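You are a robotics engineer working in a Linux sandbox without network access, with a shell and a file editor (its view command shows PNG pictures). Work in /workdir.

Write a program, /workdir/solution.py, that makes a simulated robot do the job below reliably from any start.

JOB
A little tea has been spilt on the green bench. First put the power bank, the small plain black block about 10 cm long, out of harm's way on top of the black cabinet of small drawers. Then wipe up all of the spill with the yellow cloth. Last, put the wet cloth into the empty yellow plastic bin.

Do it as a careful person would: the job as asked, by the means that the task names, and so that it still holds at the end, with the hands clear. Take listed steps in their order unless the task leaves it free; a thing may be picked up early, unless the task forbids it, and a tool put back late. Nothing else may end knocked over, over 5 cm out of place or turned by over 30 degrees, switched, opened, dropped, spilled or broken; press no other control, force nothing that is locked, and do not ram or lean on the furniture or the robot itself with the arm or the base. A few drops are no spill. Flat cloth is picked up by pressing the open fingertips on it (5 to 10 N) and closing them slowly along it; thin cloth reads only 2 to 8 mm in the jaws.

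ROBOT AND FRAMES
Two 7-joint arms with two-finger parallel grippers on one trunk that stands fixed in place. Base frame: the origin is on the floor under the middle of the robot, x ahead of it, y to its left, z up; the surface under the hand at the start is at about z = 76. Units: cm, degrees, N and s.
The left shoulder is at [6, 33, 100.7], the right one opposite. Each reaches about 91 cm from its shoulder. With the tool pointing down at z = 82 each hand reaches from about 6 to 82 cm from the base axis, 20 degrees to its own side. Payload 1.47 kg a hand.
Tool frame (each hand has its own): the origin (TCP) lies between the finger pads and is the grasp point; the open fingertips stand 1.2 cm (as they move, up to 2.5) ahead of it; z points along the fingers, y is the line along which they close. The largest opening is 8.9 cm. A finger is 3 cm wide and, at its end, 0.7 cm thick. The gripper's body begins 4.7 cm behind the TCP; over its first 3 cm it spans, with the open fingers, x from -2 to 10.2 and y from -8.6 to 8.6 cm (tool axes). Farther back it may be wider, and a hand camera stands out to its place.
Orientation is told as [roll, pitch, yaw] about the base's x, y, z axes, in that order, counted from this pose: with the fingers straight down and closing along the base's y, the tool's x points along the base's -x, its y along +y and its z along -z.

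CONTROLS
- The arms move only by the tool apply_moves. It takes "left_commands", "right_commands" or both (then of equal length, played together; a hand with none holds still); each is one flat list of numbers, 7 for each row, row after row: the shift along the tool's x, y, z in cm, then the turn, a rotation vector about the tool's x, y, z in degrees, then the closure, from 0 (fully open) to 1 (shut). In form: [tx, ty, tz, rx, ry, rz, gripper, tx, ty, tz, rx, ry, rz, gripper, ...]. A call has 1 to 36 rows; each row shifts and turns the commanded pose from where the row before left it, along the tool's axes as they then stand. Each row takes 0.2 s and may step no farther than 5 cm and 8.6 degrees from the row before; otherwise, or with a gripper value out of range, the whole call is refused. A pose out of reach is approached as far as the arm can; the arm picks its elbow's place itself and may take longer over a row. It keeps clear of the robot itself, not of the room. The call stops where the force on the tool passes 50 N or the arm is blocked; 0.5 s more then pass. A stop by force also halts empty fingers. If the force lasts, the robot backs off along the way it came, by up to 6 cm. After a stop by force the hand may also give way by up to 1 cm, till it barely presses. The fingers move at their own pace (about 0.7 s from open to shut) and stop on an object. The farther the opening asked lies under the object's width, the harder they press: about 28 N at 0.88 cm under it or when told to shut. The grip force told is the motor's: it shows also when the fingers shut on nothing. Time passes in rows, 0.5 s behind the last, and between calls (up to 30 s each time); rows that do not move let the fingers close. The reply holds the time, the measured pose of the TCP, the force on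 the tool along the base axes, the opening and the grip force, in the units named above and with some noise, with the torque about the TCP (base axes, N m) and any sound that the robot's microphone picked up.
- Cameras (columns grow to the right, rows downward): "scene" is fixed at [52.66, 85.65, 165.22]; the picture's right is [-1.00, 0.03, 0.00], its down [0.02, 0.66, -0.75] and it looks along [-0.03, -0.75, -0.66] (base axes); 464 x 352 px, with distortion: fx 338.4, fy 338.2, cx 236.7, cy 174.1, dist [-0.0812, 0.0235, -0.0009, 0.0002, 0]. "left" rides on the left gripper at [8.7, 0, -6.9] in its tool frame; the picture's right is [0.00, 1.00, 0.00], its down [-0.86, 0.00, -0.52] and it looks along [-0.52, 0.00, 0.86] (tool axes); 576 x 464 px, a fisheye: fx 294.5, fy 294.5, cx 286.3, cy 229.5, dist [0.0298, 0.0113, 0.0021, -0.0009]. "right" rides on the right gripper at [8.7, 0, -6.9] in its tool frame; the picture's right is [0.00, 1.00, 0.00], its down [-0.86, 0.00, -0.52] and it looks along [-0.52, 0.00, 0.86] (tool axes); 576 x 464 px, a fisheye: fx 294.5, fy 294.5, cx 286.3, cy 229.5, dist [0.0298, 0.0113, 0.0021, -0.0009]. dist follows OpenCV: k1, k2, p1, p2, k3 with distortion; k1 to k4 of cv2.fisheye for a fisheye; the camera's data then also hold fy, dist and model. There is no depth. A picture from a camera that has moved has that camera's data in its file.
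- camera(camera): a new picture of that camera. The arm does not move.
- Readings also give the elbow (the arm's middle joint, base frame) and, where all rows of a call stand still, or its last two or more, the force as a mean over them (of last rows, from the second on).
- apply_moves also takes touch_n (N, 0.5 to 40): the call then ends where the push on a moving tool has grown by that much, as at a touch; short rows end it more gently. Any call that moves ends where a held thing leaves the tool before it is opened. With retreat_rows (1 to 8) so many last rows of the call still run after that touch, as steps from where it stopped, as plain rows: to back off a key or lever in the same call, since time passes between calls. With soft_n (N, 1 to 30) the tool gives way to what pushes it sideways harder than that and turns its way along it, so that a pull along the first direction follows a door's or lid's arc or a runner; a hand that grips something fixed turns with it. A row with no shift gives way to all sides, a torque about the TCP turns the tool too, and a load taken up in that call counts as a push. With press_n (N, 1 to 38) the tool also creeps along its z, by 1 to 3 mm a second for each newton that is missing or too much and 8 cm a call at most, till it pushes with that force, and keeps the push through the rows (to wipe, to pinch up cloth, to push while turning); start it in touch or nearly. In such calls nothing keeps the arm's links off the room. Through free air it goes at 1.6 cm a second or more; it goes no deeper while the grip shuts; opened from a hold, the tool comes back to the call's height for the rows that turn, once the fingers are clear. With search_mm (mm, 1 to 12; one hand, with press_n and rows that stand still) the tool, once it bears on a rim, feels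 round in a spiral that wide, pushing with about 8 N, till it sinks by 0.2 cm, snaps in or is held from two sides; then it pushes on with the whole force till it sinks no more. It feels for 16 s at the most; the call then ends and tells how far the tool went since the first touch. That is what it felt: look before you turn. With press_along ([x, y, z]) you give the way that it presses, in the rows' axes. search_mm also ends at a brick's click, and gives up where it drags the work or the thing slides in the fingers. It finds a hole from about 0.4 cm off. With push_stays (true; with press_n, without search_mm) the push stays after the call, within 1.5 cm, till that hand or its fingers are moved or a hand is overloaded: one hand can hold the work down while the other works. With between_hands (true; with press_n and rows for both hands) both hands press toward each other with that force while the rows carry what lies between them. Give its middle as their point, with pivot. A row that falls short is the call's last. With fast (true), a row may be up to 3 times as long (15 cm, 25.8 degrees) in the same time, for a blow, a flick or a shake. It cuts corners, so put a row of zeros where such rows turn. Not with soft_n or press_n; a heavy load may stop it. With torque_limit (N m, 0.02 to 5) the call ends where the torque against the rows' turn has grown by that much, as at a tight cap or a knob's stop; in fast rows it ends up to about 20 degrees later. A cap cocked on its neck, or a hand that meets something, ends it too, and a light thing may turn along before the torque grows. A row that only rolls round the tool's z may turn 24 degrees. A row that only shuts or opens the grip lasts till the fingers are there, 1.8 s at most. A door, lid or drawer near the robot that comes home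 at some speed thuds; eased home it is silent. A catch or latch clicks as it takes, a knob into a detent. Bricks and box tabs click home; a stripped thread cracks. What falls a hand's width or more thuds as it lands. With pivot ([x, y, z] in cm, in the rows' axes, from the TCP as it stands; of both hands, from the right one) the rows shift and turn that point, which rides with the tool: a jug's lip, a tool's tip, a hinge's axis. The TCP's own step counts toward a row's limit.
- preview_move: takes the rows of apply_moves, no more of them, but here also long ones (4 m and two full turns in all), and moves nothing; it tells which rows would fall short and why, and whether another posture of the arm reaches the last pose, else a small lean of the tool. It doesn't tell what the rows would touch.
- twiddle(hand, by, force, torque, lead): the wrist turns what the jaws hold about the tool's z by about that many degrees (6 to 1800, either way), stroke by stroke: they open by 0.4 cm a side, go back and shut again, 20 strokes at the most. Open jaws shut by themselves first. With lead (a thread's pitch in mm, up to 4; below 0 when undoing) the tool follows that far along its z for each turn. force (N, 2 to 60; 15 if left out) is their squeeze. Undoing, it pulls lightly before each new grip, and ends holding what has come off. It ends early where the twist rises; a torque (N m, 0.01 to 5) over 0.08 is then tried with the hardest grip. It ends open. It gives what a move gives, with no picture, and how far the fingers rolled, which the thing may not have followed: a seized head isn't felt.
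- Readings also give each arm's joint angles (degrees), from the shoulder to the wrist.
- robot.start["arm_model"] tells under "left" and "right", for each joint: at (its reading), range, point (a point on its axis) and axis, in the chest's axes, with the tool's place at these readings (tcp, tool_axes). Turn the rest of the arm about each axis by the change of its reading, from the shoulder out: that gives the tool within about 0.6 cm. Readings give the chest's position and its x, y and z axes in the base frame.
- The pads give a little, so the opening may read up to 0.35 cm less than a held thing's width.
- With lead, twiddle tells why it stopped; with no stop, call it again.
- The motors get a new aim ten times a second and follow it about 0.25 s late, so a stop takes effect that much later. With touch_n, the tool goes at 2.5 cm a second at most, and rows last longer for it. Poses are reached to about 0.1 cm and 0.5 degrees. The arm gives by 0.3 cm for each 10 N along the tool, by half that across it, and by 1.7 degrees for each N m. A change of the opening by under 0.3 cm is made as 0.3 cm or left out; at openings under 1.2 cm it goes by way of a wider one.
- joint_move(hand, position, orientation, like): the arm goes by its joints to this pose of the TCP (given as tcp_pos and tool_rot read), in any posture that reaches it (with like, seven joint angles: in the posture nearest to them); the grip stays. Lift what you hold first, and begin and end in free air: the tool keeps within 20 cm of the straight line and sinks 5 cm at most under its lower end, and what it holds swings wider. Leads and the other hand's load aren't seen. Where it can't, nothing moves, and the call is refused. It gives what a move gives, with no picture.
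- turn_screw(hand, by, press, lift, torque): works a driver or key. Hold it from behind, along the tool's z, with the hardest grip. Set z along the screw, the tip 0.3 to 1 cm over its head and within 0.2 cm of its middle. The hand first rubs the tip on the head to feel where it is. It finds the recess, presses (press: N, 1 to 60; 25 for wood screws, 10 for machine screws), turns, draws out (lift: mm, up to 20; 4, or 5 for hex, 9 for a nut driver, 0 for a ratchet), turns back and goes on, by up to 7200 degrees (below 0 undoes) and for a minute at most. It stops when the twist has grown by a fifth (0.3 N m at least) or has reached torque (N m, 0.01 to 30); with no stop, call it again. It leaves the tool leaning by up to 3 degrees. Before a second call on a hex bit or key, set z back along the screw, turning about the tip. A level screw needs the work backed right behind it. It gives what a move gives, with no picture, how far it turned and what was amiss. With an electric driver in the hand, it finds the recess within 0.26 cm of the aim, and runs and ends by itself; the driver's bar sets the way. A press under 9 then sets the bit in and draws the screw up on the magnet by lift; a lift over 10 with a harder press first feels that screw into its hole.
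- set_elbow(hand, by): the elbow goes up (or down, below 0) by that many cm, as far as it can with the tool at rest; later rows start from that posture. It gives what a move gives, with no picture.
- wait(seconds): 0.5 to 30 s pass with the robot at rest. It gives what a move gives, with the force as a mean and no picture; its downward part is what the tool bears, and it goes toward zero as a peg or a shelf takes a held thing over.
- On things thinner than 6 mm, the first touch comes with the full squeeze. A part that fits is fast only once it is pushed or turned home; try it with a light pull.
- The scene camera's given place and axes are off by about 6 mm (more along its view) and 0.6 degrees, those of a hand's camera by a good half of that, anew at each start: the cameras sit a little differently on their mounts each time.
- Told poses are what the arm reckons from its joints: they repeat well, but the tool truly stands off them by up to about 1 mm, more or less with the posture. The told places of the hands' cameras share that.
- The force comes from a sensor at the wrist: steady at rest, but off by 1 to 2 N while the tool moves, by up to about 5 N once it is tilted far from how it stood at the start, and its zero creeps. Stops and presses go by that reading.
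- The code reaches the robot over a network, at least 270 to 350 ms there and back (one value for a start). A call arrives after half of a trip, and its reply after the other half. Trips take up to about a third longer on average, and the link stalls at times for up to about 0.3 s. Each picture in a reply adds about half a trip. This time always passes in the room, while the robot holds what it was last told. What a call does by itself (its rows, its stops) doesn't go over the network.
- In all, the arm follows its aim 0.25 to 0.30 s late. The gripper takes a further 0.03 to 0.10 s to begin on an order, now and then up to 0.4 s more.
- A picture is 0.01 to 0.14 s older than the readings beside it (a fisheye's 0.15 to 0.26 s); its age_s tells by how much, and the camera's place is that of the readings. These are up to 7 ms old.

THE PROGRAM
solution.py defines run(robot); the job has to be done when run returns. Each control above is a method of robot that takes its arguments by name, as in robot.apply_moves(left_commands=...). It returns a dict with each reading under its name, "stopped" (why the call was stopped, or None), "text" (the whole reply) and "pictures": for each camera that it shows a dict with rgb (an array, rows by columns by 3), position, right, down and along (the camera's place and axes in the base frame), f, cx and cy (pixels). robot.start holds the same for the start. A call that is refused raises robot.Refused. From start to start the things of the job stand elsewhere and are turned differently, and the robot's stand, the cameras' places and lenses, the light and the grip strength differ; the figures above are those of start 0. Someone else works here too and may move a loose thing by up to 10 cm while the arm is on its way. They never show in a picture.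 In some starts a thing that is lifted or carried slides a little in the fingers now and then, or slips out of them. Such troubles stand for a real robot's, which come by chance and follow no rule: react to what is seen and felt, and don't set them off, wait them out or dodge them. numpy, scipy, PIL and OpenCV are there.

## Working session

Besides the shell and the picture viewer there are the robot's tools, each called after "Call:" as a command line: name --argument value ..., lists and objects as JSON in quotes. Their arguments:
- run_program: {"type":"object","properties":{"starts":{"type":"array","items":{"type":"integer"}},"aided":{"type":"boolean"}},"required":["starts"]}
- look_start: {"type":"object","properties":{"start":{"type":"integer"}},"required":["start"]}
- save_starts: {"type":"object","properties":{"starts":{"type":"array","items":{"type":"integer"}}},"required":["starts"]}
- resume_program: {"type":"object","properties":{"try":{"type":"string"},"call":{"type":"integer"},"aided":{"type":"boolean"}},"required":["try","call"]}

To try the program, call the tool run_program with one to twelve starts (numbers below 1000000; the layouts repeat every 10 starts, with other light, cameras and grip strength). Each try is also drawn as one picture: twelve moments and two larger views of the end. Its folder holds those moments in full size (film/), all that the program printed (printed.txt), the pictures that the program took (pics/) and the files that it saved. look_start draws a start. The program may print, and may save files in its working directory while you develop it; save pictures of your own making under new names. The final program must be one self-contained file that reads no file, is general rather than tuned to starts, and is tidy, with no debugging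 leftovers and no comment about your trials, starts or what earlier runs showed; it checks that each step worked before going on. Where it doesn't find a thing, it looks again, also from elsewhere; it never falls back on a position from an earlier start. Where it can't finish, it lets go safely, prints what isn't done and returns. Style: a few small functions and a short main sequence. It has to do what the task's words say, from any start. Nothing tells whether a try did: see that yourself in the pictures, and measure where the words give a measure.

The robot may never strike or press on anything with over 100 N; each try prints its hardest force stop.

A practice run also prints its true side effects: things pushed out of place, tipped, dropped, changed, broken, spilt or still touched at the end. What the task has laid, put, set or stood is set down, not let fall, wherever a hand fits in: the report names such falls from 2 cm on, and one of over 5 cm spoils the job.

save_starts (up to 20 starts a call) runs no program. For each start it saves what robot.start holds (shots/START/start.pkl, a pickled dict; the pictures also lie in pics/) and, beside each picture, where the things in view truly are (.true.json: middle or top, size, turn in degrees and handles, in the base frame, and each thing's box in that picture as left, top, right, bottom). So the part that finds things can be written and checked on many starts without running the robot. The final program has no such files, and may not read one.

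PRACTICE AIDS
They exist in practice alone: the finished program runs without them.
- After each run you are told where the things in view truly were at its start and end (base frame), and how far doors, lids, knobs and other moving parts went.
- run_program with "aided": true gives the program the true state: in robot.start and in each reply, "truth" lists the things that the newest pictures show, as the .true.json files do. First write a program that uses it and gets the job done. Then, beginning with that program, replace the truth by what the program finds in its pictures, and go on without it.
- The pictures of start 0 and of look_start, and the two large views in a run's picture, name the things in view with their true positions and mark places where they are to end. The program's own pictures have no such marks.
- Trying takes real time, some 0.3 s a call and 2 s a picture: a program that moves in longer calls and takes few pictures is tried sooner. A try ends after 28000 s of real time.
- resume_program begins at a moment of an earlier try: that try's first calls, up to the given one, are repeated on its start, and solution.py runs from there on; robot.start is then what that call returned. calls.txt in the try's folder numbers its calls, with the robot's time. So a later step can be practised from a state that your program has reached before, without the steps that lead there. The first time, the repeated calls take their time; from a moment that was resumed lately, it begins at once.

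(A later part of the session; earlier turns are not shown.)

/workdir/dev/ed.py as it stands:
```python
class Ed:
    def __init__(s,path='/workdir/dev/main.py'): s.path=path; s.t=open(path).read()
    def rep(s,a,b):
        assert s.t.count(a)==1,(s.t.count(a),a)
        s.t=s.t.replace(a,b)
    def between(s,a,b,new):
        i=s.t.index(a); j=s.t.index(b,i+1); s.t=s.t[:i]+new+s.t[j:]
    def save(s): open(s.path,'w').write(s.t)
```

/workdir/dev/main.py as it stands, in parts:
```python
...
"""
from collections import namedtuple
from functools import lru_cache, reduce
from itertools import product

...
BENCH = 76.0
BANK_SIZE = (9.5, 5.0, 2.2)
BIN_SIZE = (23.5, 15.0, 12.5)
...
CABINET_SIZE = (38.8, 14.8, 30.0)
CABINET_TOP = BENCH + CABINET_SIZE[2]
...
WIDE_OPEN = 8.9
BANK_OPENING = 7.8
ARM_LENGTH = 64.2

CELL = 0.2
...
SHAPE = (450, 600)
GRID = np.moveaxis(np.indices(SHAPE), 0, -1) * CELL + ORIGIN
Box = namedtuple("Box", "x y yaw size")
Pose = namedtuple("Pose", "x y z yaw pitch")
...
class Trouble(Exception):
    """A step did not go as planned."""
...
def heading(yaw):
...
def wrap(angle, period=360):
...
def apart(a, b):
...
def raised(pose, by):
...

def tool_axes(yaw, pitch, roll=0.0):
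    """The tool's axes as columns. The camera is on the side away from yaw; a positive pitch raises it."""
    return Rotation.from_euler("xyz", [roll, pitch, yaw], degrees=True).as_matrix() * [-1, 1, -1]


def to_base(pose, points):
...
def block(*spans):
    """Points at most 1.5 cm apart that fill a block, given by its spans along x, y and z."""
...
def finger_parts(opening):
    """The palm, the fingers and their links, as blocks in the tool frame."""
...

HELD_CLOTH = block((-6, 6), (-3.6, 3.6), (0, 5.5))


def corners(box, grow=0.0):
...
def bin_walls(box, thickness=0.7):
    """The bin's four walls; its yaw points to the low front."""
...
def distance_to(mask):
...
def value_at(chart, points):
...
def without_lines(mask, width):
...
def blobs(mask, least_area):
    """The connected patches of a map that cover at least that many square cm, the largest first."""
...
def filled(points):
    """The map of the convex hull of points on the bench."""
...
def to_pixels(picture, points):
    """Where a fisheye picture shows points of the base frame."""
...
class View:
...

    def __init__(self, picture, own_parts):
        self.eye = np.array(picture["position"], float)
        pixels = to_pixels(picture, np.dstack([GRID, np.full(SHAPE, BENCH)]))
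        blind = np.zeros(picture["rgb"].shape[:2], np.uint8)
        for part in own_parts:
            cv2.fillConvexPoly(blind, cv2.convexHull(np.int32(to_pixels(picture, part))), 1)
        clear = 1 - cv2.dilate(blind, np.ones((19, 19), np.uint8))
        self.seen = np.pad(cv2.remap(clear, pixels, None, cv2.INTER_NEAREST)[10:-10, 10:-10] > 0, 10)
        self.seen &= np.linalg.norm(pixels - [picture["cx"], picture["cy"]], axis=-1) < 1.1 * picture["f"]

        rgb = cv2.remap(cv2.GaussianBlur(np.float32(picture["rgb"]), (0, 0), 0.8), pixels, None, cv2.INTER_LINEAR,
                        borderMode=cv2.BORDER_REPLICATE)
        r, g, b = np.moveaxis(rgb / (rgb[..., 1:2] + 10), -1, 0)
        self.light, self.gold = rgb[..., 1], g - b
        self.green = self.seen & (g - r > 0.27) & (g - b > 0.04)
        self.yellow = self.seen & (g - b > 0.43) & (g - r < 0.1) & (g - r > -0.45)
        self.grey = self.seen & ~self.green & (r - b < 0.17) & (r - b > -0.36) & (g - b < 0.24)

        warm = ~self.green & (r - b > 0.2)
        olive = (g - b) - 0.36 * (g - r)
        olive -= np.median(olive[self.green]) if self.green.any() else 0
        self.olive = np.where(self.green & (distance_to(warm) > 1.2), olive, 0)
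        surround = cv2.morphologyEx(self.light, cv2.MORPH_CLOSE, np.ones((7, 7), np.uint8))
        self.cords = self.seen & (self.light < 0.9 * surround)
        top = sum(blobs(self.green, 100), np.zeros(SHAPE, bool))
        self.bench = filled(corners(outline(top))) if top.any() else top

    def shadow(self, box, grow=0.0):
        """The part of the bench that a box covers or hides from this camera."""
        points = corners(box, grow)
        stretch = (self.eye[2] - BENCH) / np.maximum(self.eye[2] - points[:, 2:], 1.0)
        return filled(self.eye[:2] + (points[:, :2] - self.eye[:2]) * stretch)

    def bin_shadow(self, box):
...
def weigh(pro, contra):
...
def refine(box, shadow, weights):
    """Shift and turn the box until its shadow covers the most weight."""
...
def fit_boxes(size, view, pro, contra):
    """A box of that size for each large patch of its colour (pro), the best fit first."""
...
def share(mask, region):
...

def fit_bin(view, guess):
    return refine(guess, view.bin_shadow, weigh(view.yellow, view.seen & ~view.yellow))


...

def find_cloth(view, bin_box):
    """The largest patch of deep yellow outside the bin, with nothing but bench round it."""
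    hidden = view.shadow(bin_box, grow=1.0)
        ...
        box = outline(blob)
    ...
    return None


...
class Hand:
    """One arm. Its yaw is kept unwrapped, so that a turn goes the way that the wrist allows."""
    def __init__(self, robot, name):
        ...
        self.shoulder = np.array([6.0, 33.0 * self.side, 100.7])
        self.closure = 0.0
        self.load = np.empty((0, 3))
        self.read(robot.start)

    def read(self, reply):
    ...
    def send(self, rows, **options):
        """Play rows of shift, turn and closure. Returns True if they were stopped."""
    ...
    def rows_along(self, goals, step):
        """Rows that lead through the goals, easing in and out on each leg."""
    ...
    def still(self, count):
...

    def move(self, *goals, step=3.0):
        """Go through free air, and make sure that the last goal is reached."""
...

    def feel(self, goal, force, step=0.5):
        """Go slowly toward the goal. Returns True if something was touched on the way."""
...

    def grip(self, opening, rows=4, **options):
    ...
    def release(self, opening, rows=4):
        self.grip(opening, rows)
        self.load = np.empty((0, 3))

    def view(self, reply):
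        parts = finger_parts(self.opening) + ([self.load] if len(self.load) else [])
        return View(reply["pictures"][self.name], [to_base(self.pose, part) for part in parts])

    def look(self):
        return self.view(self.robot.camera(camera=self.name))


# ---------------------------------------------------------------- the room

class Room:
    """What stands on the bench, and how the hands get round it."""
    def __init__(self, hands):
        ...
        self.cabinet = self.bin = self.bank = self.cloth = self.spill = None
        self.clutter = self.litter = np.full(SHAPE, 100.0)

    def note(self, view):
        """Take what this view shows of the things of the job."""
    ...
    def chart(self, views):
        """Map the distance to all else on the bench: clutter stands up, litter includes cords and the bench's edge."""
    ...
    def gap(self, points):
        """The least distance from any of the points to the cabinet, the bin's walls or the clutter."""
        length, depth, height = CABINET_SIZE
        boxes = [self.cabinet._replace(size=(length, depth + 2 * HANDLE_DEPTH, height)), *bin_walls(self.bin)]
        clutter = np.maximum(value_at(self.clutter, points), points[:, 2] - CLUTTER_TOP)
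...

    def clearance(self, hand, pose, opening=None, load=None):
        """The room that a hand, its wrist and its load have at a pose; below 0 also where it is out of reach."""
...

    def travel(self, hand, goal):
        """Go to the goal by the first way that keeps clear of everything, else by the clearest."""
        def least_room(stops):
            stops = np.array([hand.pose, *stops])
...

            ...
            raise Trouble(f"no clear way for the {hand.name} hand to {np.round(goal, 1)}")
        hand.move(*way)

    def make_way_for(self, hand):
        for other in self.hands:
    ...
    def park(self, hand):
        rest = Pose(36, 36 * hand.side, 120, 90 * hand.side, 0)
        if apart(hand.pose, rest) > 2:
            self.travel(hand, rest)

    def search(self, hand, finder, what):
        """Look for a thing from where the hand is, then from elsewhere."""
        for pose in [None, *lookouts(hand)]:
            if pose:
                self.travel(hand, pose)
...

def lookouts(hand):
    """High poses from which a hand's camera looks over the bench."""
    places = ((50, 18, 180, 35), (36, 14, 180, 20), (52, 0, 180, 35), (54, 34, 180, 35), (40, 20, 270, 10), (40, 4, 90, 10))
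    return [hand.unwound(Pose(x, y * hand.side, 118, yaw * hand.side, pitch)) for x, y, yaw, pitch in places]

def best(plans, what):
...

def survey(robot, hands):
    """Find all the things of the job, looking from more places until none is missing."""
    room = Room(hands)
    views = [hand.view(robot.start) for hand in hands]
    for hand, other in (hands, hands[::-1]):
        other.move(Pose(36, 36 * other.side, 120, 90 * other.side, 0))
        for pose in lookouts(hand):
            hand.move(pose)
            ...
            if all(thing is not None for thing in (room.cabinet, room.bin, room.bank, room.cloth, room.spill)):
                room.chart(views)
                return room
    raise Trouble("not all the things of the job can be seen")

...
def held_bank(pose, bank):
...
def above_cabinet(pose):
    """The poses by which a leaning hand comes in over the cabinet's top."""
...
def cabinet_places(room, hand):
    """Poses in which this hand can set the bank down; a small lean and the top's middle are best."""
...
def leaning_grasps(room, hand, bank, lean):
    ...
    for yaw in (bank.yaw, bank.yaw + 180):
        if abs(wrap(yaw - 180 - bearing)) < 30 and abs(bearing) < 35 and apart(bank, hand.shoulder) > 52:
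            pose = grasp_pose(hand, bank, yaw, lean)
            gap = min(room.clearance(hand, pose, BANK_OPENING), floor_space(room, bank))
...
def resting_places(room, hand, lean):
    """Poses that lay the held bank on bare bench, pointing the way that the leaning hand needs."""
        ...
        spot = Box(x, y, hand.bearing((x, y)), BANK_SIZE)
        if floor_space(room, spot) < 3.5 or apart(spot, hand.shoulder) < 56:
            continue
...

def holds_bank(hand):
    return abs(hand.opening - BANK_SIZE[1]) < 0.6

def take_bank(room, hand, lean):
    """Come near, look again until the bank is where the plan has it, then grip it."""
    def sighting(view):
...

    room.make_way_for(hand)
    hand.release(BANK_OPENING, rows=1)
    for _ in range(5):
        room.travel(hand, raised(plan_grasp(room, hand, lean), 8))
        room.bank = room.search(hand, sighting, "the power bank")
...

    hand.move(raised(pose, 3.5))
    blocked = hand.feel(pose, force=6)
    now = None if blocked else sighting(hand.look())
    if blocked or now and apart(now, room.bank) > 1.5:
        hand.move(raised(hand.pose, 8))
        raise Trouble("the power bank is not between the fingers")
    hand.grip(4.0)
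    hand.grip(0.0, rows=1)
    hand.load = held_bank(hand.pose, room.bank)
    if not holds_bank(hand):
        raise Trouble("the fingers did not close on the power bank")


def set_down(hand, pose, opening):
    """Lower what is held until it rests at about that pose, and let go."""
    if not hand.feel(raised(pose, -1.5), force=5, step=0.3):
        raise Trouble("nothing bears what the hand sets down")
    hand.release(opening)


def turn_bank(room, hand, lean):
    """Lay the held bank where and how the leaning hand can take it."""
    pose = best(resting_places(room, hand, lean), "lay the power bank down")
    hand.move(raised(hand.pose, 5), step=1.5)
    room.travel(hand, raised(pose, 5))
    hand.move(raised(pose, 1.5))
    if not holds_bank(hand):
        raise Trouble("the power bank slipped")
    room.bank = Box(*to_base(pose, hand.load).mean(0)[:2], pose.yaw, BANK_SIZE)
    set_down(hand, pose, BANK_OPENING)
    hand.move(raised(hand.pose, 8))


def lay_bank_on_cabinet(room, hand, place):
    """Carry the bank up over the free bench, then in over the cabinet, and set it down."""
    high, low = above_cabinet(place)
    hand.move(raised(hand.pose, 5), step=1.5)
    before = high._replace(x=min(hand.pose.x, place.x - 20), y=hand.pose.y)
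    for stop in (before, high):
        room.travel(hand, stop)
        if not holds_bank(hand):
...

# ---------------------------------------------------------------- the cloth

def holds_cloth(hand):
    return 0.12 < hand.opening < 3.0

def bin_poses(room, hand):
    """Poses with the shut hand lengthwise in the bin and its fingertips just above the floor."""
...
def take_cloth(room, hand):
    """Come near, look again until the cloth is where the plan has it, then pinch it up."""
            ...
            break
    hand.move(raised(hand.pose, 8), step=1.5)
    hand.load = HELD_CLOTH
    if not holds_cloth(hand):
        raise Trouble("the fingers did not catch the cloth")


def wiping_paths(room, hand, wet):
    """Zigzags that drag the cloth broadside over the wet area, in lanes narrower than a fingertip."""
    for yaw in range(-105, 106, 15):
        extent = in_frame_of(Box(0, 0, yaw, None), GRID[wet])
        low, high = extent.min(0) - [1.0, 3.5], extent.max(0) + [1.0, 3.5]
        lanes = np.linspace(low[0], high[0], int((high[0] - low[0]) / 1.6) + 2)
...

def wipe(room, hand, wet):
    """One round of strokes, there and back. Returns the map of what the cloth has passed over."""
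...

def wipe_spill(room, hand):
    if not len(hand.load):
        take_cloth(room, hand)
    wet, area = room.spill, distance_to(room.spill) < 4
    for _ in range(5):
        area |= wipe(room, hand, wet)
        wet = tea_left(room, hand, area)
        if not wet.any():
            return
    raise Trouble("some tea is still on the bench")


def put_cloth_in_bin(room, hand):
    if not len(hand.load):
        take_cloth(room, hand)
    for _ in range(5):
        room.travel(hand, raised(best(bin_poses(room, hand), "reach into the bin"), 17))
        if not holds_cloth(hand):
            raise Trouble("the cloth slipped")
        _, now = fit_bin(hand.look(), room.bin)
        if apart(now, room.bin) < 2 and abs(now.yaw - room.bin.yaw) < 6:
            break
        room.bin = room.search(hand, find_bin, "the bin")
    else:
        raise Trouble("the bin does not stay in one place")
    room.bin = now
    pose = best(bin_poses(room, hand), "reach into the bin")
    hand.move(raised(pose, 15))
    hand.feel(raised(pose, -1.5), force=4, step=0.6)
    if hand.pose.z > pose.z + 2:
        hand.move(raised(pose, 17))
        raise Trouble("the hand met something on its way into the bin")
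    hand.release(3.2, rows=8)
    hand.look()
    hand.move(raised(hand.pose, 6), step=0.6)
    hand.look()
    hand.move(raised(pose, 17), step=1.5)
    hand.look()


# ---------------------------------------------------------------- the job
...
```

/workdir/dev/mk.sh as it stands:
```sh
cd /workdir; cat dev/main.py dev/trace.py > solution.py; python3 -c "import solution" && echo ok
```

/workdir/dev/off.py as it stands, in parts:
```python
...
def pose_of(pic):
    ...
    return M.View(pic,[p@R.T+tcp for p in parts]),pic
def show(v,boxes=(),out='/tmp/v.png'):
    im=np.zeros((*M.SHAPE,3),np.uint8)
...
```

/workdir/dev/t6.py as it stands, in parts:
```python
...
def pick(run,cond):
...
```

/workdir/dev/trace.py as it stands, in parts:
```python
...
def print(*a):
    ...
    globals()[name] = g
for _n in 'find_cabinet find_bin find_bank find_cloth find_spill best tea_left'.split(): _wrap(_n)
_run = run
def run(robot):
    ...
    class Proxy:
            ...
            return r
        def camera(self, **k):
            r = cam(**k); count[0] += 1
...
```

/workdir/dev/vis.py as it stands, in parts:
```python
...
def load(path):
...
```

View /tmp/m.png

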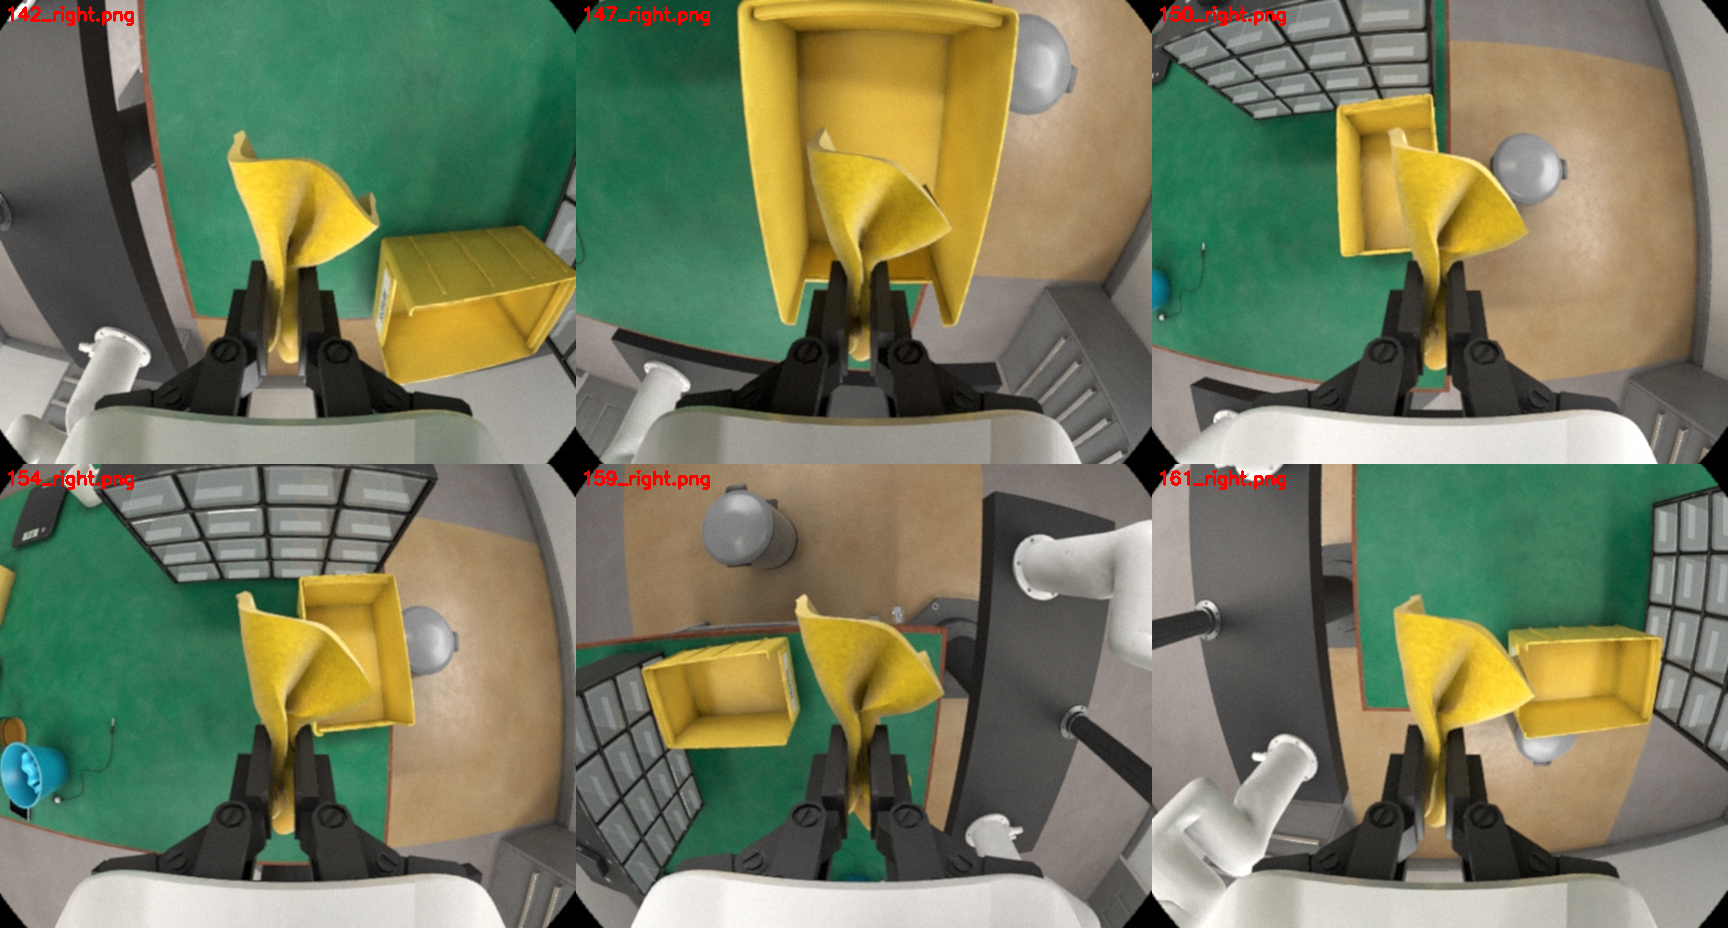

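```bash
cd /workdir/dev && cp main.py main_v1.py && cat > /tmp/e.py <<'E'
import sys; sys.path.insert(0,'/workdir/dev')
from ed import Ed
e=Ed()
e.rep('''from collections import namedtuple
''','''from collections import namedtuple
from contextlib import suppress
''')
e.rep('''def tool_axes(''','''def leans(pose):
    return pose.pitch > 45


def tool_axes(''')
e.rep('''HELD_CLOTH = block((-6, 6), (-3.6, 3.6), (0, 5.5))
''','''HELD_CLOTH = block((-6, 6), (-3.6, 3.6), (2, 5.5))
NO_LOAD = np.empty((0, 3))
''')

# ---- View
e.between('''    def __init__(self, picture, own_parts):''','''        r, g, b = np.moveaxis''','''    def __init__(self, picture, own_parts):
        self.picture, self.eye = picture, np.array(picture["position"], float)
        blind = np.zeros(picture["rgb"].shape[:2], np.uint8)
        for part in own_parts:
            cv2.fillConvexPoly(blind, cv2.convexHull(np.int32(to_pixels(picture, part))), 1)
        lens = cv2.circle(np.zeros_like(blind), (int(picture["cx"]), int(picture["cy"])), int(1.1 * picture["f"]), 1, -1)
        self.clear = np.float32(lens & ~cv2.dilate(blind, np.ones((19, 19), np.uint8)))
        flat = self.laid_out(np.dstack([cv2.GaussianBlur(np.float32(picture["rgb"]), (0, 0), 0.8), self.clear]))
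        rgb, self.seen = flat[..., :3], np.pad(flat[10:-10, 10:-10, 3] > 0.99, 10)

''')
e.rep('''        surround = cv2.morphologyEx(self.light, cv2.MORPH_CLOSE, np.ones((7, 7), np.uint8))
''','''        surround = cv2.morphologyEx(self.light * self.seen, cv2.MORPH_CLOSE, np.ones((7, 7), np.uint8))
''')
e.rep('''    def shadow(self, box, grow=0.0):
''','''    def laid_out(self, image, level=BENCH):
        return cv2.remap(image, to_pixels(self.picture, np.dstack([GRID, np.full(SHAPE, level)])), None, cv2.INTER_LINEAR)

    def edges(self, level):
        """A map at that height of how sharply the brightness changes; 1 is a clear edge."""
        shade = cv2.GaussianBlur(np.log(np.float32(self.picture["rgb"]).mean(2) + 15), (0, 0), 1.3)
        slope = cv2.dilate(np.hypot(*np.gradient(shade)), np.ones((3, 3), np.uint8))
        return self.laid_out(np.minimum(slope / 0.04, 1) * self.clear, level)

    def shadow(self, box, grow=0.0):
''')
e.between('def fit_bin(','def find_cloth(','''def fit_bin(view, guesses, least_seen=0.45):
    """The bin, fitted from the best of some guesses, if enough of it is in view."""
    weights = weigh(view.yellow, view.seen & ~view.yellow)
    _, box = max(refine(guess, view.bin_shadow, weights) for guess in guesses)
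    shadow = view.bin_shadow(box)
    return box if share(view.seen, shadow) > least_seen and share(view.yellow, shadow & view.seen) > 0.8 else None


def find_bin(view):
    for rough in fit_boxes(BIN_SIZE, view, view.yellow, view.seen & ~view.yellow):
        box = fit_bin(view, [rough._replace(yaw=rough.yaw + turn) for turn in (0, 90, 180, 270)], least_seen=0.85)
        if box:
            return box
    return None


def find_bank(view, cabinet):
    """A plain, dark grey block of the right size with bare bench round it."""
    hidden = view.shadow(cabinet, grow=0.8)
    grey = without_lines(view.grey & view.bench & ~hidden, 1.0)
    for box in fit_boxes(BANK_SIZE, view, grey, view.green):
        shadow = view.shadow(box)
        ring = view.shadow(box, grow=2.0) & ~view.shadow(box, grow=0.7)
        open_ring = ring & view.seen & ~hidden & ~view.yellow
        if share(grey, shadow) > 0.68 and share(view.green, open_ring) > 0.88 and share(view.green, ring) > 0.4:
            brightness = np.median(view.light[shadow]) / np.median(view.light[ring & view.green])
            if 0.4 < brightness < 1.3 and np.hypot(box.x, box.y) < 92:
                return box
    return None


def outline_on_top(view, cabinet):
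    """The share of the bank's outline that shows, where it fits best, well inside the cabinet's top."""
    edges = view.edges(CABINET_TOP + BANK_SIZE[2])
    spots = GRID[filled(corners(cabinet, grow=-3.0))][::3, None]
    a, b = BANK_SIZE[0] / 2, BANK_SIZE[1] / 2
    rim = np.vstack([block(*spans) for side in (-1, 1) for spans in (((-a, a), (side * b,) * 2), ((side * a,) * 2, (-b, b)))])
    return max(value_at(edges, spots + rim @ [heading(yaw), heading(yaw + 90)]).mean(1).max() for yaw in range(0, 180, 4))


def folds_in_bin(view, bin_box):
    """The area of the edges that show on the bin's floor, which is smooth when empty."""
    walls = reduce(np.logical_or, (view.shadow(wall, grow=1.5) for wall in bin_walls(bin_box)))
    return np.count_nonzero((view.edges(BENCH) > 0.7) & filled(corners(bin_box)) & ~walls) * CELL ** 2


''')

# ---- Hand
e.rep('''        self.load = np.empty((0, 3))
        self.read(robot.start)
''','''        self.load, self.taken_at = NO_LOAD, None
        self.read(robot.start)

    @property
    def loaded(self):
        return len(self.load) > 0
''')
e.between('    def move(self, *goals','    def feel(','''    def check(self, goal):
        """Make sure that the hand is at the goal and has kept its load."""
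        if self.loaded and self.opening < SHUT:
            raise Trouble(f"the {self.name} hand has lost its load")
        error = np.subtract(self.pose, goal)
        if np.linalg.norm(error[:3]) > 1.0 or np.abs(error[3:]).max() > 3:
            raise Trouble(f"the {self.name} hand did not get to {np.round(goal, 1)}")

    def move(self, *goals, step=3.0):
        """Go through free air in straight lines."""
        self.send(self.rows_along(goals, step) + self.still(2))
        self.check(goals[-1])

    def swing(self, *goals):
        """Go by the joints, in short hops. Unlike rows, this passes a straight wrist without turning it over."""
        for goal in goals:
            hops = int(np.linalg.norm(np.subtract(goal, self.pose)[:3]) / 15) + 1
            for pose in map(Pose._make, np.linspace(self.pose, goal, hops + 1)[1:].tolist()):
                bearing = self.side * self.bearing(pose)
                posture = [-bearing, 0, 0, 128, 0, 0, self.side * pose.yaw - bearing - 180]
                try:
                    self.read(self.robot.joint_move(hand=self.name, position=list(pose[:3]),
                                                    orientation=[0, pose.pitch, wrap(pose.yaw)], like=posture))
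                except self.robot.Refused as refusal:
                    raise Trouble(refusal) from None
                self.check(pose)

''')
e.rep('''        self.grip(opening, rows)
        self.load = np.empty((0, 3))

    def view(self, reply):
        parts = finger_parts(self.opening) + ([self.load] if len(self.load) else [])
''','''        self.grip(opening, rows)
        self.load = NO_LOAD

    def draw_back(self):
        """Come up off the bench, and take note if the fingers have shut on nothing."""
        self.feel(self.pose._replace(z=max(self.pose.z + 1, BENCH + 11)), force=10, step=1.0)
        if self.opening < SHUT:
            self.load = NO_LOAD

    def view(self, reply):
        parts = finger_parts(self.opening) + [self.load] * self.loaded
''')
e.rep('''BANK_OPENING = 7.8
''','''BANK_OPENING = 7.8
SHUT = 0.12
''')

# ---- Room
e.rep('''    def travel(self, hand, goal):
        """Go to the goal by the first way that keeps clear of everything, else by the clearest."""
''','''    def way(self, hand, goal):
        """The stops of the first way to the goal that keeps clear of everything, else of the clearest."""
''')
e.rep('''        hand.move(*way)

''','''        return way

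    def travel(self, hand, goal):
        """Go to the goal round all that stands about. A hand that is to lean first sorts its joints high up."""
        if leans(goal) and not leans(hand.pose):
            self.travel(hand, lookouts(hand)[0])
            hand.swing(lookouts(hand)[0])
        go = hand.swing if leans(goal) or leans(hand.pose) else hand.move
        go(*self.way(hand, goal))

    def over_bench(self, pose):
        return value_at(self.litter, np.array(pose)) > 3

''')
e.rep('''        rest = Pose(36, 36 * hand.side, 120, 90 * hand.side, 0)
        if apart(hand.pose, rest) > 2:
            self.travel(hand, rest)
''','''        if apart(hand.pose, hand.rest) > 2:
            self.travel(hand, hand.rest)
''')
e.rep('''        self.closure = 0.0
''','''        self.rest = Pose(32, 46 * self.side, 120, 90 * self.side, 0)
        self.closure = 0.0
''')
e.rep('''        other.move(Pose(36, 36 * other.side, 120, 90 * other.side, 0))
''','''        other.move(other.rest)
''')
e.rep('''        for pose in [None, *lookouts(hand)]:
''','''        for pose in [None, *(pose for pose in lookouts(hand) if self.over_bench(pose) or not hand.loaded)]:
''')
e.rep('''(40, 20, 270, 10), (40, 4, 90, 10))
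''','''(40, 20, 270, 10), (40, 4, 90, 10),
              (48, -14, 180, 25))
''')

# ---- bank
e.rep('''        if abs(wrap(yaw - 180 - bearing)) < 30 and abs(bearing) < 35 and apart(bank, hand.shoulder) > 52:
''','''        if abs(wrap(yaw - 180 - bearing)) < 20 and abs(bearing) < 35 and 52 < apart(bank, hand.shoulder) < 70:
''')
e.rep('''apart(spot, hand.shoulder) < 56:''','''not 56 < apart(spot, hand.shoulder) < 66:''')
e.between('def holds_bank(','def take_bank(','')
e.rep('''    room.make_way_for(hand)
    hand.release(BANK_OPENING, rows=1)
''','''    room.make_way_for(hand)
    put_back(room, hand)
    hand.release(BANK_OPENING, rows=1)
''')
e.between('''    hand.move(raised(pose, 3.5))
    blocked''','# ---------------------------------------------------------------- the cloth','''    hand.move(raised(pose, 3.5))
    blocked = hand.feel(pose, force=6)
    now = None if blocked else sighting(hand.look())
    if blocked or now and apart(now, room.bank) > 1.5:
        raise Trouble("the power bank is not between the fingers")
    hand.grip(4.0)
    hand.grip(0.0, rows=1)
    if abs(hand.opening - BANK_SIZE[1]) > 0.6:
        hand.release(BANK_OPENING)
        raise Trouble("the fingers did not close on the power bank")
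    hand.load, hand.taken_at = held_bank(hand.pose, room.bank), hand.pose


def set_down(hand, pose):
    """Lower what is held until it rests at about that pose, let go and rise."""
    if not hand.feel(raised(pose, -1.5), force=5, step=0.3):
        raise Trouble("nothing bears what the hand sets down")
    hand.release(BANK_OPENING)
    hand.move(raised(hand.pose, 2.5), step=1.5)


def put_back(room, hand):
    """Set down what the hand may still hold, where it came from."""
    if hand.loaded:
        room.travel(hand, raised(hand.taken_at, 5))
        set_down(hand, hand.taken_at)
        hand.draw_back()


def turn_bank(room, hand, lean):
    """Lay the held bank where and how the leaning hand can take it."""
    pose = best(resting_places(room, hand, lean), "lay the power bank down")
    hand.move(raised(hand.pose, 5), step=1.5)
    room.travel(hand, raised(pose, 5))
    room.bank = Box(*to_base(pose, hand.load).mean(0)[:2], pose.yaw, BANK_SIZE)
    hand.move(raised(pose, 1.5))
    set_down(hand, pose)
    hand.draw_back()


def lay_bank_on_cabinet(room, hand, place):
    """Carry the bank up over the free bench, then in over the cabinet, and set it down."""
    high, low = above_cabinet(place)
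    hand.move(raised(hand.pose, 5), step=1.5)
    room.travel(hand, high._replace(x=min(hand.pose.x, place.x - 20), y=hand.pose.y))
    room.travel(hand, high)
    hand.feel(low, force=5, step=1.0)
    set_down(hand, place)
    hand.move(high, step=1.5)


def cabinet_place(room, hand):
    return best(cabinet_places(room, hand), "reach the cabinet's top")


def put_bank_away(room, hand):
    place = cabinet_place(room, hand)
    for _ in range(3):
        take_bank(room, hand, place.pitch)
        if leans(hand.pose):
            return lay_bank_on_cabinet(room, hand, place)
        turn_bank(room, hand, place.pitch)
    raise Trouble("the power bank cannot be laid so that the leaning hand takes it")


def bank_is_on_cabinet(room, hand):
    if hand.loaded or hand.pose.z < CABINET_TOP:
        return False
    room.travel(hand, above_cabinet(cabinet_place(room, hand))[0])
    return outline_on_top(hand.look(), room.cabinet) > 0.7


''')

# ---- cloth
e.between('def holds_cloth(','def bin_poses(','')
e.rep('''    hand.move(raised(hand.pose, 8), step=1.5)
    hand.load = HELD_CLOTH
    if not holds_cloth(hand):
        raise Trouble("the fingers did not catch the cloth")
''','''    if not SHUT < hand.opening < 3.0:
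        hand.release(WIDE_OPEN)
        raise Trouble("the fingers did not catch the cloth")
    hand.load, hand.taken_at = HELD_CLOTH, hand.pose
    hand.move(raised(hand.pose, 8), step=1.5)
''')
e.rep('''def wiping_paths(room, hand, wet):''','''def wiping_paths(room, hand):''')
e.rep('''GRID[wet])
        low, high''','''GRID[room.spill])
        low, high''')
i=e.t.index('def wipe(room, hand, wet):')
e.t=e.t[:i]+'''def wipe_spill(room, hand):
    """One round of strokes, there and back."""
    if not hand.loaded:
        take_cloth(room, hand)
    path = best(wiping_paths(room, hand), "wipe")
    room.wetted |= distance_to(filled(np.array(path)) | room.spill) < 4
    room.travel(hand, raised(path[0], 4))
    hand.feel(raised(path[0], -1.5), force=3, step=0.4)
    hand.send(hand.still(3), press_n=6)
    for goal in path[1:] + path[-2::-1]:
        if hand.opening > SHUT:
            hand.send(hand.rows_along([goal._replace(z=hand.pose.z)], step=1.0), press_n=6)
    hand.move(raised(hand.pose, 8), step=2.0)


def spill_is_gone(room, hand):
    """Look down past the cloth at all that it has passed over. Drops that are left become the spill."""
    if not hand.loaded or not room.wetted.any():
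        return False
    middle, yaw = GRID[room.wetted].mean(0), hand.pose.yaw
    drops, checked = np.zeros(SHAPE, bool), np.zeros(SHAPE, bool)
    poses = [Pose(*(middle + heading(yaw) * ahead), BENCH + 23, yaw, 0) for ahead in (13, 4, 21, -4)]
    for pose in sorted(poses, key=lambda pose: not room.over_bench(pose)):
        if share(checked, room.wetted) < 0.95 and room.clearance(hand, pose) > 2:
            room.travel(hand, pose)
            view = hand.look()
            drops = sum(blobs((view.olive > 0.07) & room.wetted, 0.12), drops)
            checked |= view.seen
    if drops.any():
        room.spill = drops
    return not drops.any() and share(checked, room.wetted) >= 0.95


def look_into_bin(room, hand):
    """Hover over the bin, following it until it is where the plan has it. Returns the view from there."""
    for _ in range(5):
        pose = best(bin_poses(room, hand), "reach into the bin")
        room.travel(hand, Pose(*room.bin[:2], BENCH + 25, pose.yaw, 0))
        view, before = hand.look(), room.bin
        room.bin = fit_bin(view, [before]) or room.search(hand, lambda other: fit_bin(other, [room.bin]), "the bin")
        if apart(room.bin, hand.pose) < 2 and abs(wrap(room.bin.yaw - before.yaw)) < 6 and hand.pose.z < BENCH + 26:
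            return view
    raise Trouble("the bin does not stay in one place")


def put_cloth_in_bin(room, hand):
    if not hand.loaded:
        take_cloth(room, hand)
    look_into_bin(room, hand)
    pose = best(bin_poses(room, hand), "reach into the bin")
    hand.move(raised(pose, 16))
    hand.feel(raised(pose, -1.5), force=4, step=0.6)
    if hand.pose.z > pose.z + 2:
        hand.move(raised(pose, 17))
        raise Trouble("the hand met something on its way into the bin")
    hand.release(3.2, rows=8)
    hand.move(raised(hand.pose, 6), step=0.6)
    hand.move(raised(pose, 17), step=1.5)


def cloth_is_in_bin(room, hand):
    if hand.loaded:
        return False
    view = look_into_bin(room, hand)
    return folds_in_bin(view, room.bin) > 2.0 and not find_cloth(view, room.bin)


# ---------------------------------------------------------------- the job

def bank_hand(room):
    """The nearer of the hands that reach the cabinet's top."""
    return min(room.hands, key=lambda hand: (not any(cabinet_places(room, hand)), apart(room.bank, hand.shoulder)))


def cloth_hand(room):
    """The hand that best reaches the cloth, the spill and the bin."""
    places = (room.cloth, room.bin, GRID[room.spill].mean(0))
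    return min(room.hands, key=lambda hand: max(apart(place, hand.shoulder) for place in places))


def attempt(action, room, hand):
    try:
        return action(room, hand)
    except Trouble as trouble:
        print("trouble:", trouble)
        hand.draw_back()
        return None


def persist(step, is_done, room, hand, tries=10):
    """Repeat a step until it is seen to have worked."""
    for _ in range(tries):
        attempt(step, room, hand)
        if attempt(is_done, room, hand):
            return
    raise Trouble(f"{tries} tries were not enough")


def run(robot):
    hands = [Hand(robot, "left"), Hand(robot, "right")]
    to_do = ["put the power bank on the cabinet", "wipe up the spill", "put the cloth in the bin"]
    room = Room(hands)
    try:
        survey(robot, room)
        persist(put_bank_away, bank_is_on_cabinet, room, bank_hand(room))
        to_do.pop(0)
        hand = cloth_hand(room)
        persist(wipe_spill, spill_is_gone, room, hand)
        to_do.pop(0)
        persist(put_cloth_in_bin, cloth_is_in_bin, room, hand)
        to_do.pop(0)
    except (Trouble, robot.Refused) as trouble:
        print("Stopped:", trouble)
    for hand in hands:
        with suppress(Trouble, robot.Refused):
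            put_back(room, hand)
            room.park(hand)
    print("Not done: " + "; ".join(to_do) if to_do else "The job is done.")
'''
e.rep('''def survey(robot, hands):''','''def survey(robot, room):''')
e.rep('''    room = Room(hands)
    views = [hand.view(robot.start) for hand in hands]
    for hand, other in (hands, hands[::-1]):
''','''    views = [hand.view(robot.start) for hand in room.hands]
    for hand, other in (room.hands, room.hands[::-1]):
''')
e.rep('''                room.chart(views)
                return room
''','''                return room.chart(views)
''')
e.rep('''        self.clutter = self.litter = np.full(SHAPE, 100.0)
''','''        self.clutter = self.litter = np.full(SHAPE, 100.0)
        self.wetted = np.zeros(SHAPE, bool)
''')
e.rep('''        length, depth, height = CABINET_SIZE
        boxes =''','''        if not (self.cabinet and self.bin):
            return points[:, 2].min() - CABINET_TOP
        length, depth, height = CABINET_SIZE
        boxes =''')
e.save()

t=Ed('/workdir/dev/trace.py')
t.rep("'find_cabinet find_bin find_bank find_cloth find_spill best tea_left'","'find_cabinet find_bin fit_bin find_bank find_cloth find_spill best outline_on_top folds_in_bin spill_is_gone'")
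t.rep('''        def camera(self, **k):''','''        def joint_move(self, **k):
            count[0] += 1; h = k['hand']
            try: r = robot.joint_move(**k)
            except robot.Refused as e: print(count[0], 'REFUSED', k, e); raise
            print('%d t%.0f %s J' % (count[0], r['time_s'], h[0]), r[h + '_tcp_pos'], r[h + '_tool_rot'], 'o', r[h + '_opening'], 'F', r[h + '_wrist_force'], 'j', [int(j) for j in r[h + '_joint angles']], (r['stopped'] or '').split('): ')[-1][:40], [l for l in r['text'].split('\\n') if any(w in l for w in ('sound', 'short', 'heard'))] or '')
            return r
        def camera(self, **k):''')
t.save()
E
python3 /tmp/e.py && sh mk.sh && cat > t7.py <<'E'
from off import *
from t6 import pick
import time
cab={0:M.Box(83.5,3,90,M.CABINET_SIZE),5:M.Box(88.5,-2,90,M.CABINET_SIZE),7:M.Box(88.5,-7,90,M.CABINET_SIZE)}
for run in ('010_start0','011_start0','012_start5','012_start7','012_start3'):
    for f in pick(run,lambda t,R,f:t[2]>108 and 'left' in f):
        v,p=view(f); t0=time.time(); print(f,np.round(pose_of(p)[0]),round(M.outline_on_top(v,cab.get(int(run[-1]),cab[0])),2),round(time.time()-t0,1))
E
python3 t7.py
```

```text
ok
../runs/010_start0/pics/000_left.png [ 33.  22. 122.] 0.0 0.1
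../runs/010_start0/pics/004_left.png [ 50.  18. 118.] 0.36 0.1
../runs/010_start0/pics/077_left.png [ 79.   4. 115.] 0.75 0.1
../runs/010_start0/pics/082_left.png [ 82.   4. 109.] 0.7 0.1
../runs/010_start0/pics/085_left.png [ 79.   4. 115.] 0.75 0.1
../runs/010_start0/pics/087_left.png [ 50.  18. 118.] 0.39 0.1
../runs/011_start0/pics/000_left.png [ 33.  22. 122.] 0.0 0.1
../runs/011_start0/pics/004_left.png [ 50.  18. 118.] 0.36 0.1
../runs/011_start0/pics/091_left.png [ 79.   4. 113.] 0.83 0.1
../runs/011_start0/pics/096_left.png [ 82.   4. 109.] 0.73 0.1
../runs/011_start0/pics/098_left.png [ 79.   4. 113.] 0.76 0.1
../runs/011_start0/pics/100_left.png [ 50.  18. 118.] 0.38 0.1
../runs/012_start5/pics/000_left.png [ 29.  14. 131.] 0.22 0.1
../runs/012_start5/pics/004_left.png [ 50.  18. 118.] 0.23 0.1
../runs/012_start5/pics/052_left.png [ 50.  18. 118.] 0.24 0.1
../runs/012_start5/pics/084_left.png [ 85.  12. 113.] 0.71 0.1
../runs/012_start5/pics/089_left.png [ 88.  12. 109.] 0.65 0.1
../runs/012_start5/pics/091_left.png [ 85.  12. 113.] 0.8 0.1
../runs/012_start5/pics/093_left.png [ 50.  18. 118.] 0.21 0.1
../runs/012_start7/pics/000_left.png [ 30.  10. 129.] 0.0 0.1
../runs/012_start7/pics/004_left.png [ 50.  18. 118.] 0.15 0.1
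../runs/012_start7/pics/058_left.png [ 83.   7. 113.] 0.84 0.1
../runs/012_start7/pics/064_left.png [ 86.   6. 110.] 0.65 0.1
../runs/012_start7/pics/066_left.png [ 83.   7. 113.] 0.77 0.1
../runs/012_start7/pics/069_left.png [ 50.  18. 118.] 0.18 0.1
../runs/012_start3/pics/000_left.png [ 36.  16. 122.] 0.0 0.1
../runs/012_start3/pics/004_left.png [ 50.  18. 118.] 0.36 0.1
../runs/012_start3/pics/047_left.png [ 50.  18. 118.] 0.41 0.1
../runs/012_start3/pics/074_left.png [ 50.  18. 118.] 0.39 0.1
../runs/012_start3/pics/076_left.png [ 36.  14. 118.] 0.0 0.1
```

```bash
cd /workdir/dev && cat > /tmp/a.py <<'E'
import sys; sys.path.insert(0,'/workdir/dev')
from off import *
ims=[];raw=[]
for f in ('010_start0/pics/085','011_start0/pics/098','012_start5/pics/091','012_start7/pics/066'):
    v,p=view('../runs/'+f+'_left.png'); t,_=pose_of(p); e=v.edges(108.2); c=np.int32((t[:2]+[3,0]-M.ORIGIN)/M.CELL)
    im=np.dstack([e*255,e*255,np.maximum(e,0.4*(1-v.laid_out(v.clear,108.2)))*255])
    ims.append(cv2.resize(np.uint8(im)[c[0]-75:c[0]+75,c[1]-75:c[1]+75][::-1,::-1],None,fx=3,fy=3,interpolation=0))
    raw.append(cv2.resize(p['rgb'][...,::-1],(450,362)))
cv2.imwrite('/tmp/v.png',np.vstack([np.hstack(ims),np.hstack(raw)]))
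E
python3 /tmp/a.py
```

```text
(no output)
```

View /tmp/v.png

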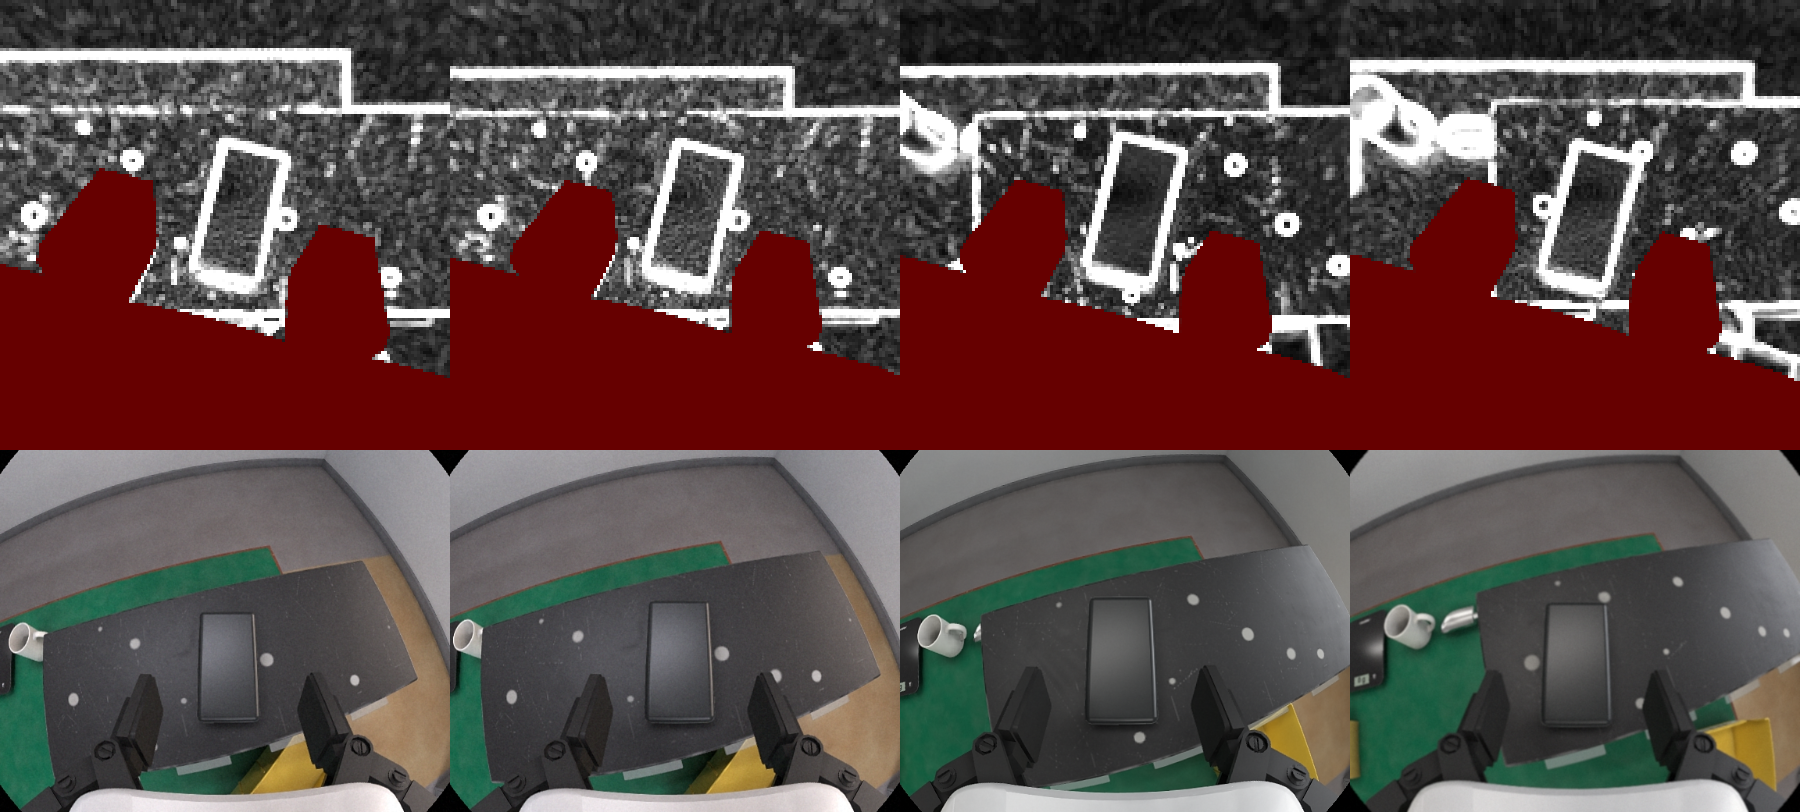

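```bash
cd /workdir/dev && python3 - <<'E'
from ed import Ed
e=Ed()
e.rep("a, b = BANK_SIZE[0] / 2, BANK_SIZE[1] / 2\n","a, b = BANK_SIZE[0] / 2 - 0.3, BANK_SIZE[1] / 2 - 0.3\n")
e.rep("slope / 0.04","slope / 0.06")
e.save()
E
cat > /tmp/a.py <<'E'
import sys; sys.path.insert(0,'/workdir/dev')
from off import *
from t6 import pick
import os; os.chdir('/workdir/dev')
cab={0:M.Box(83.5,3,90,M.CABINET_SIZE),5:M.Box(88.5,-2,90,M.CABINET_SIZE),7:M.Box(88.5,-7,90,M.CABINET_SIZE)}
for f in ('010_start0/pics/085','011_start0/pics/098','012_start5/pics/091','012_start7/pics/066'):
    v,p=view('../runs/'+f+'_left.png'); t,_=pose_of(p); c=cab[int(f[9])]
    pos=M.outline_on_top(v,c); E=v.edges
    near=M.filled(M.corners(M.Box(t[0]+4,t[1]-1,165,(12,7,0))))
    v.edges=lambda l:np.where(near,0.2,E(l)); print(f,round(pos,2),round(M.outline_on_top(v,c),2))
bins={0:M.Box(60.7,-2.5,0,M.BIN_SIZE)}
for run in ('011_start0','012_start7','012_start5'):
    fs=pick(run,lambda t,R,f:t[0]>55 and 96<t[2]<98 and 'right' in f)
    for f in ([fs[0],fs[-1]]):
        loaded=f==fs[0] or run[-1]=='5'
        v,p=view(f,0.8 if loaded else 3.2,M.HELD_CLOTH if loaded else None); t,R=pose_of(p)
        yaw=np.degrees(np.arctan2(-R[1,0],-R[0,0]))
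        out=[]
        for d in ((0,0),(8,0),(-8,0),(0,8),(0,-8)):
            b=M.fit_bin(v,[M.Box(t[0]+d[0],t[1]+d[1],yaw+k,M.BIN_SIZE) for k in (0,180)])
            out.append(b and (round(b.x,1),round(b.y,1),round(b.yaw)))
        b=M.fit_bin(v,[M.Box(t[0],t[1],yaw+k,M.BIN_SIZE) for k in (0,180)],0)
        print(f,loaded,np.round(t),out,b and (round(M.share(v.seen,v.bin_shadow(b)),2),M.folds_in_bin(v,b)))
E
python3 /tmp/a.py; grep -h "camera right" ../runs/011_start0/trace.txt ../runs/012_start7/trace.txt | grep -o "parts bin.*" | uniq
```

```text
010_start0/pics/085 0.85 0.62
011_start0/pics/098 0.83 0.69
012_start5/pics/091 0.99 0.51
012_start7/pics/066 0.98 0.49
../runs/011_start0/pics/149_right.png True [62. -4. 97.] [None, None, None, None, None] (np.float64(0.38), np.float64(2.1600000000000006))
../runs/011_start0/pics/158_right.png False [61. -2. 97.] [(np.float64(60.7), np.float64(-2.4), -52), (np.float64(60.7), np.float64(-2.4), -52), (np.float64(60.7), np.float64(-2.4), -52), (np.float64(60.7), np.float64(-2.4), -52), (np.float64(60.7), np.float64(-2.4), -52)] (np.float64(0.82), np.float64(28.120000000000005))
../runs/012_start7/pics/115_right.png True [ 60. -19.  97.] [None, None, None, None, None] (np.float64(0.38), np.float64(0.0))
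../runs/012_start7/pics/125_right.png False [ 60. -18.  97.] [(np.float64(59.8), np.float64(-18.5), -10), (np.float64(59.8), np.float64(-18.5), -10), (np.float64(59.8), np.float64(-18.5), -10), (np.float64(59.8), np.float64(-18.5), -10), (np.float64(59.8), np.float64(-18.5), -10)] (np.float64(0.81), np.float64(22.560000000000006))
../runs/012_start5/pics/147_right.png True [ 63. -10.  97.] [None, None, None, None, None] (np.float64(0.35), np.float64(3.7600000000000007))
../runs/012_start5/pics/380_right.png True [ 63. -10.  97.] [None, None, None, None, None] (np.float64(0.35), np.float64(6.920000000000002))
parts bin', [59.5, -18.4, 82.2], 80.0)]
parts bin', [59.5, -18.4, 82.3], 80.0)]grep: ../runs/011_start0/trace.txt: No such file or directory
```

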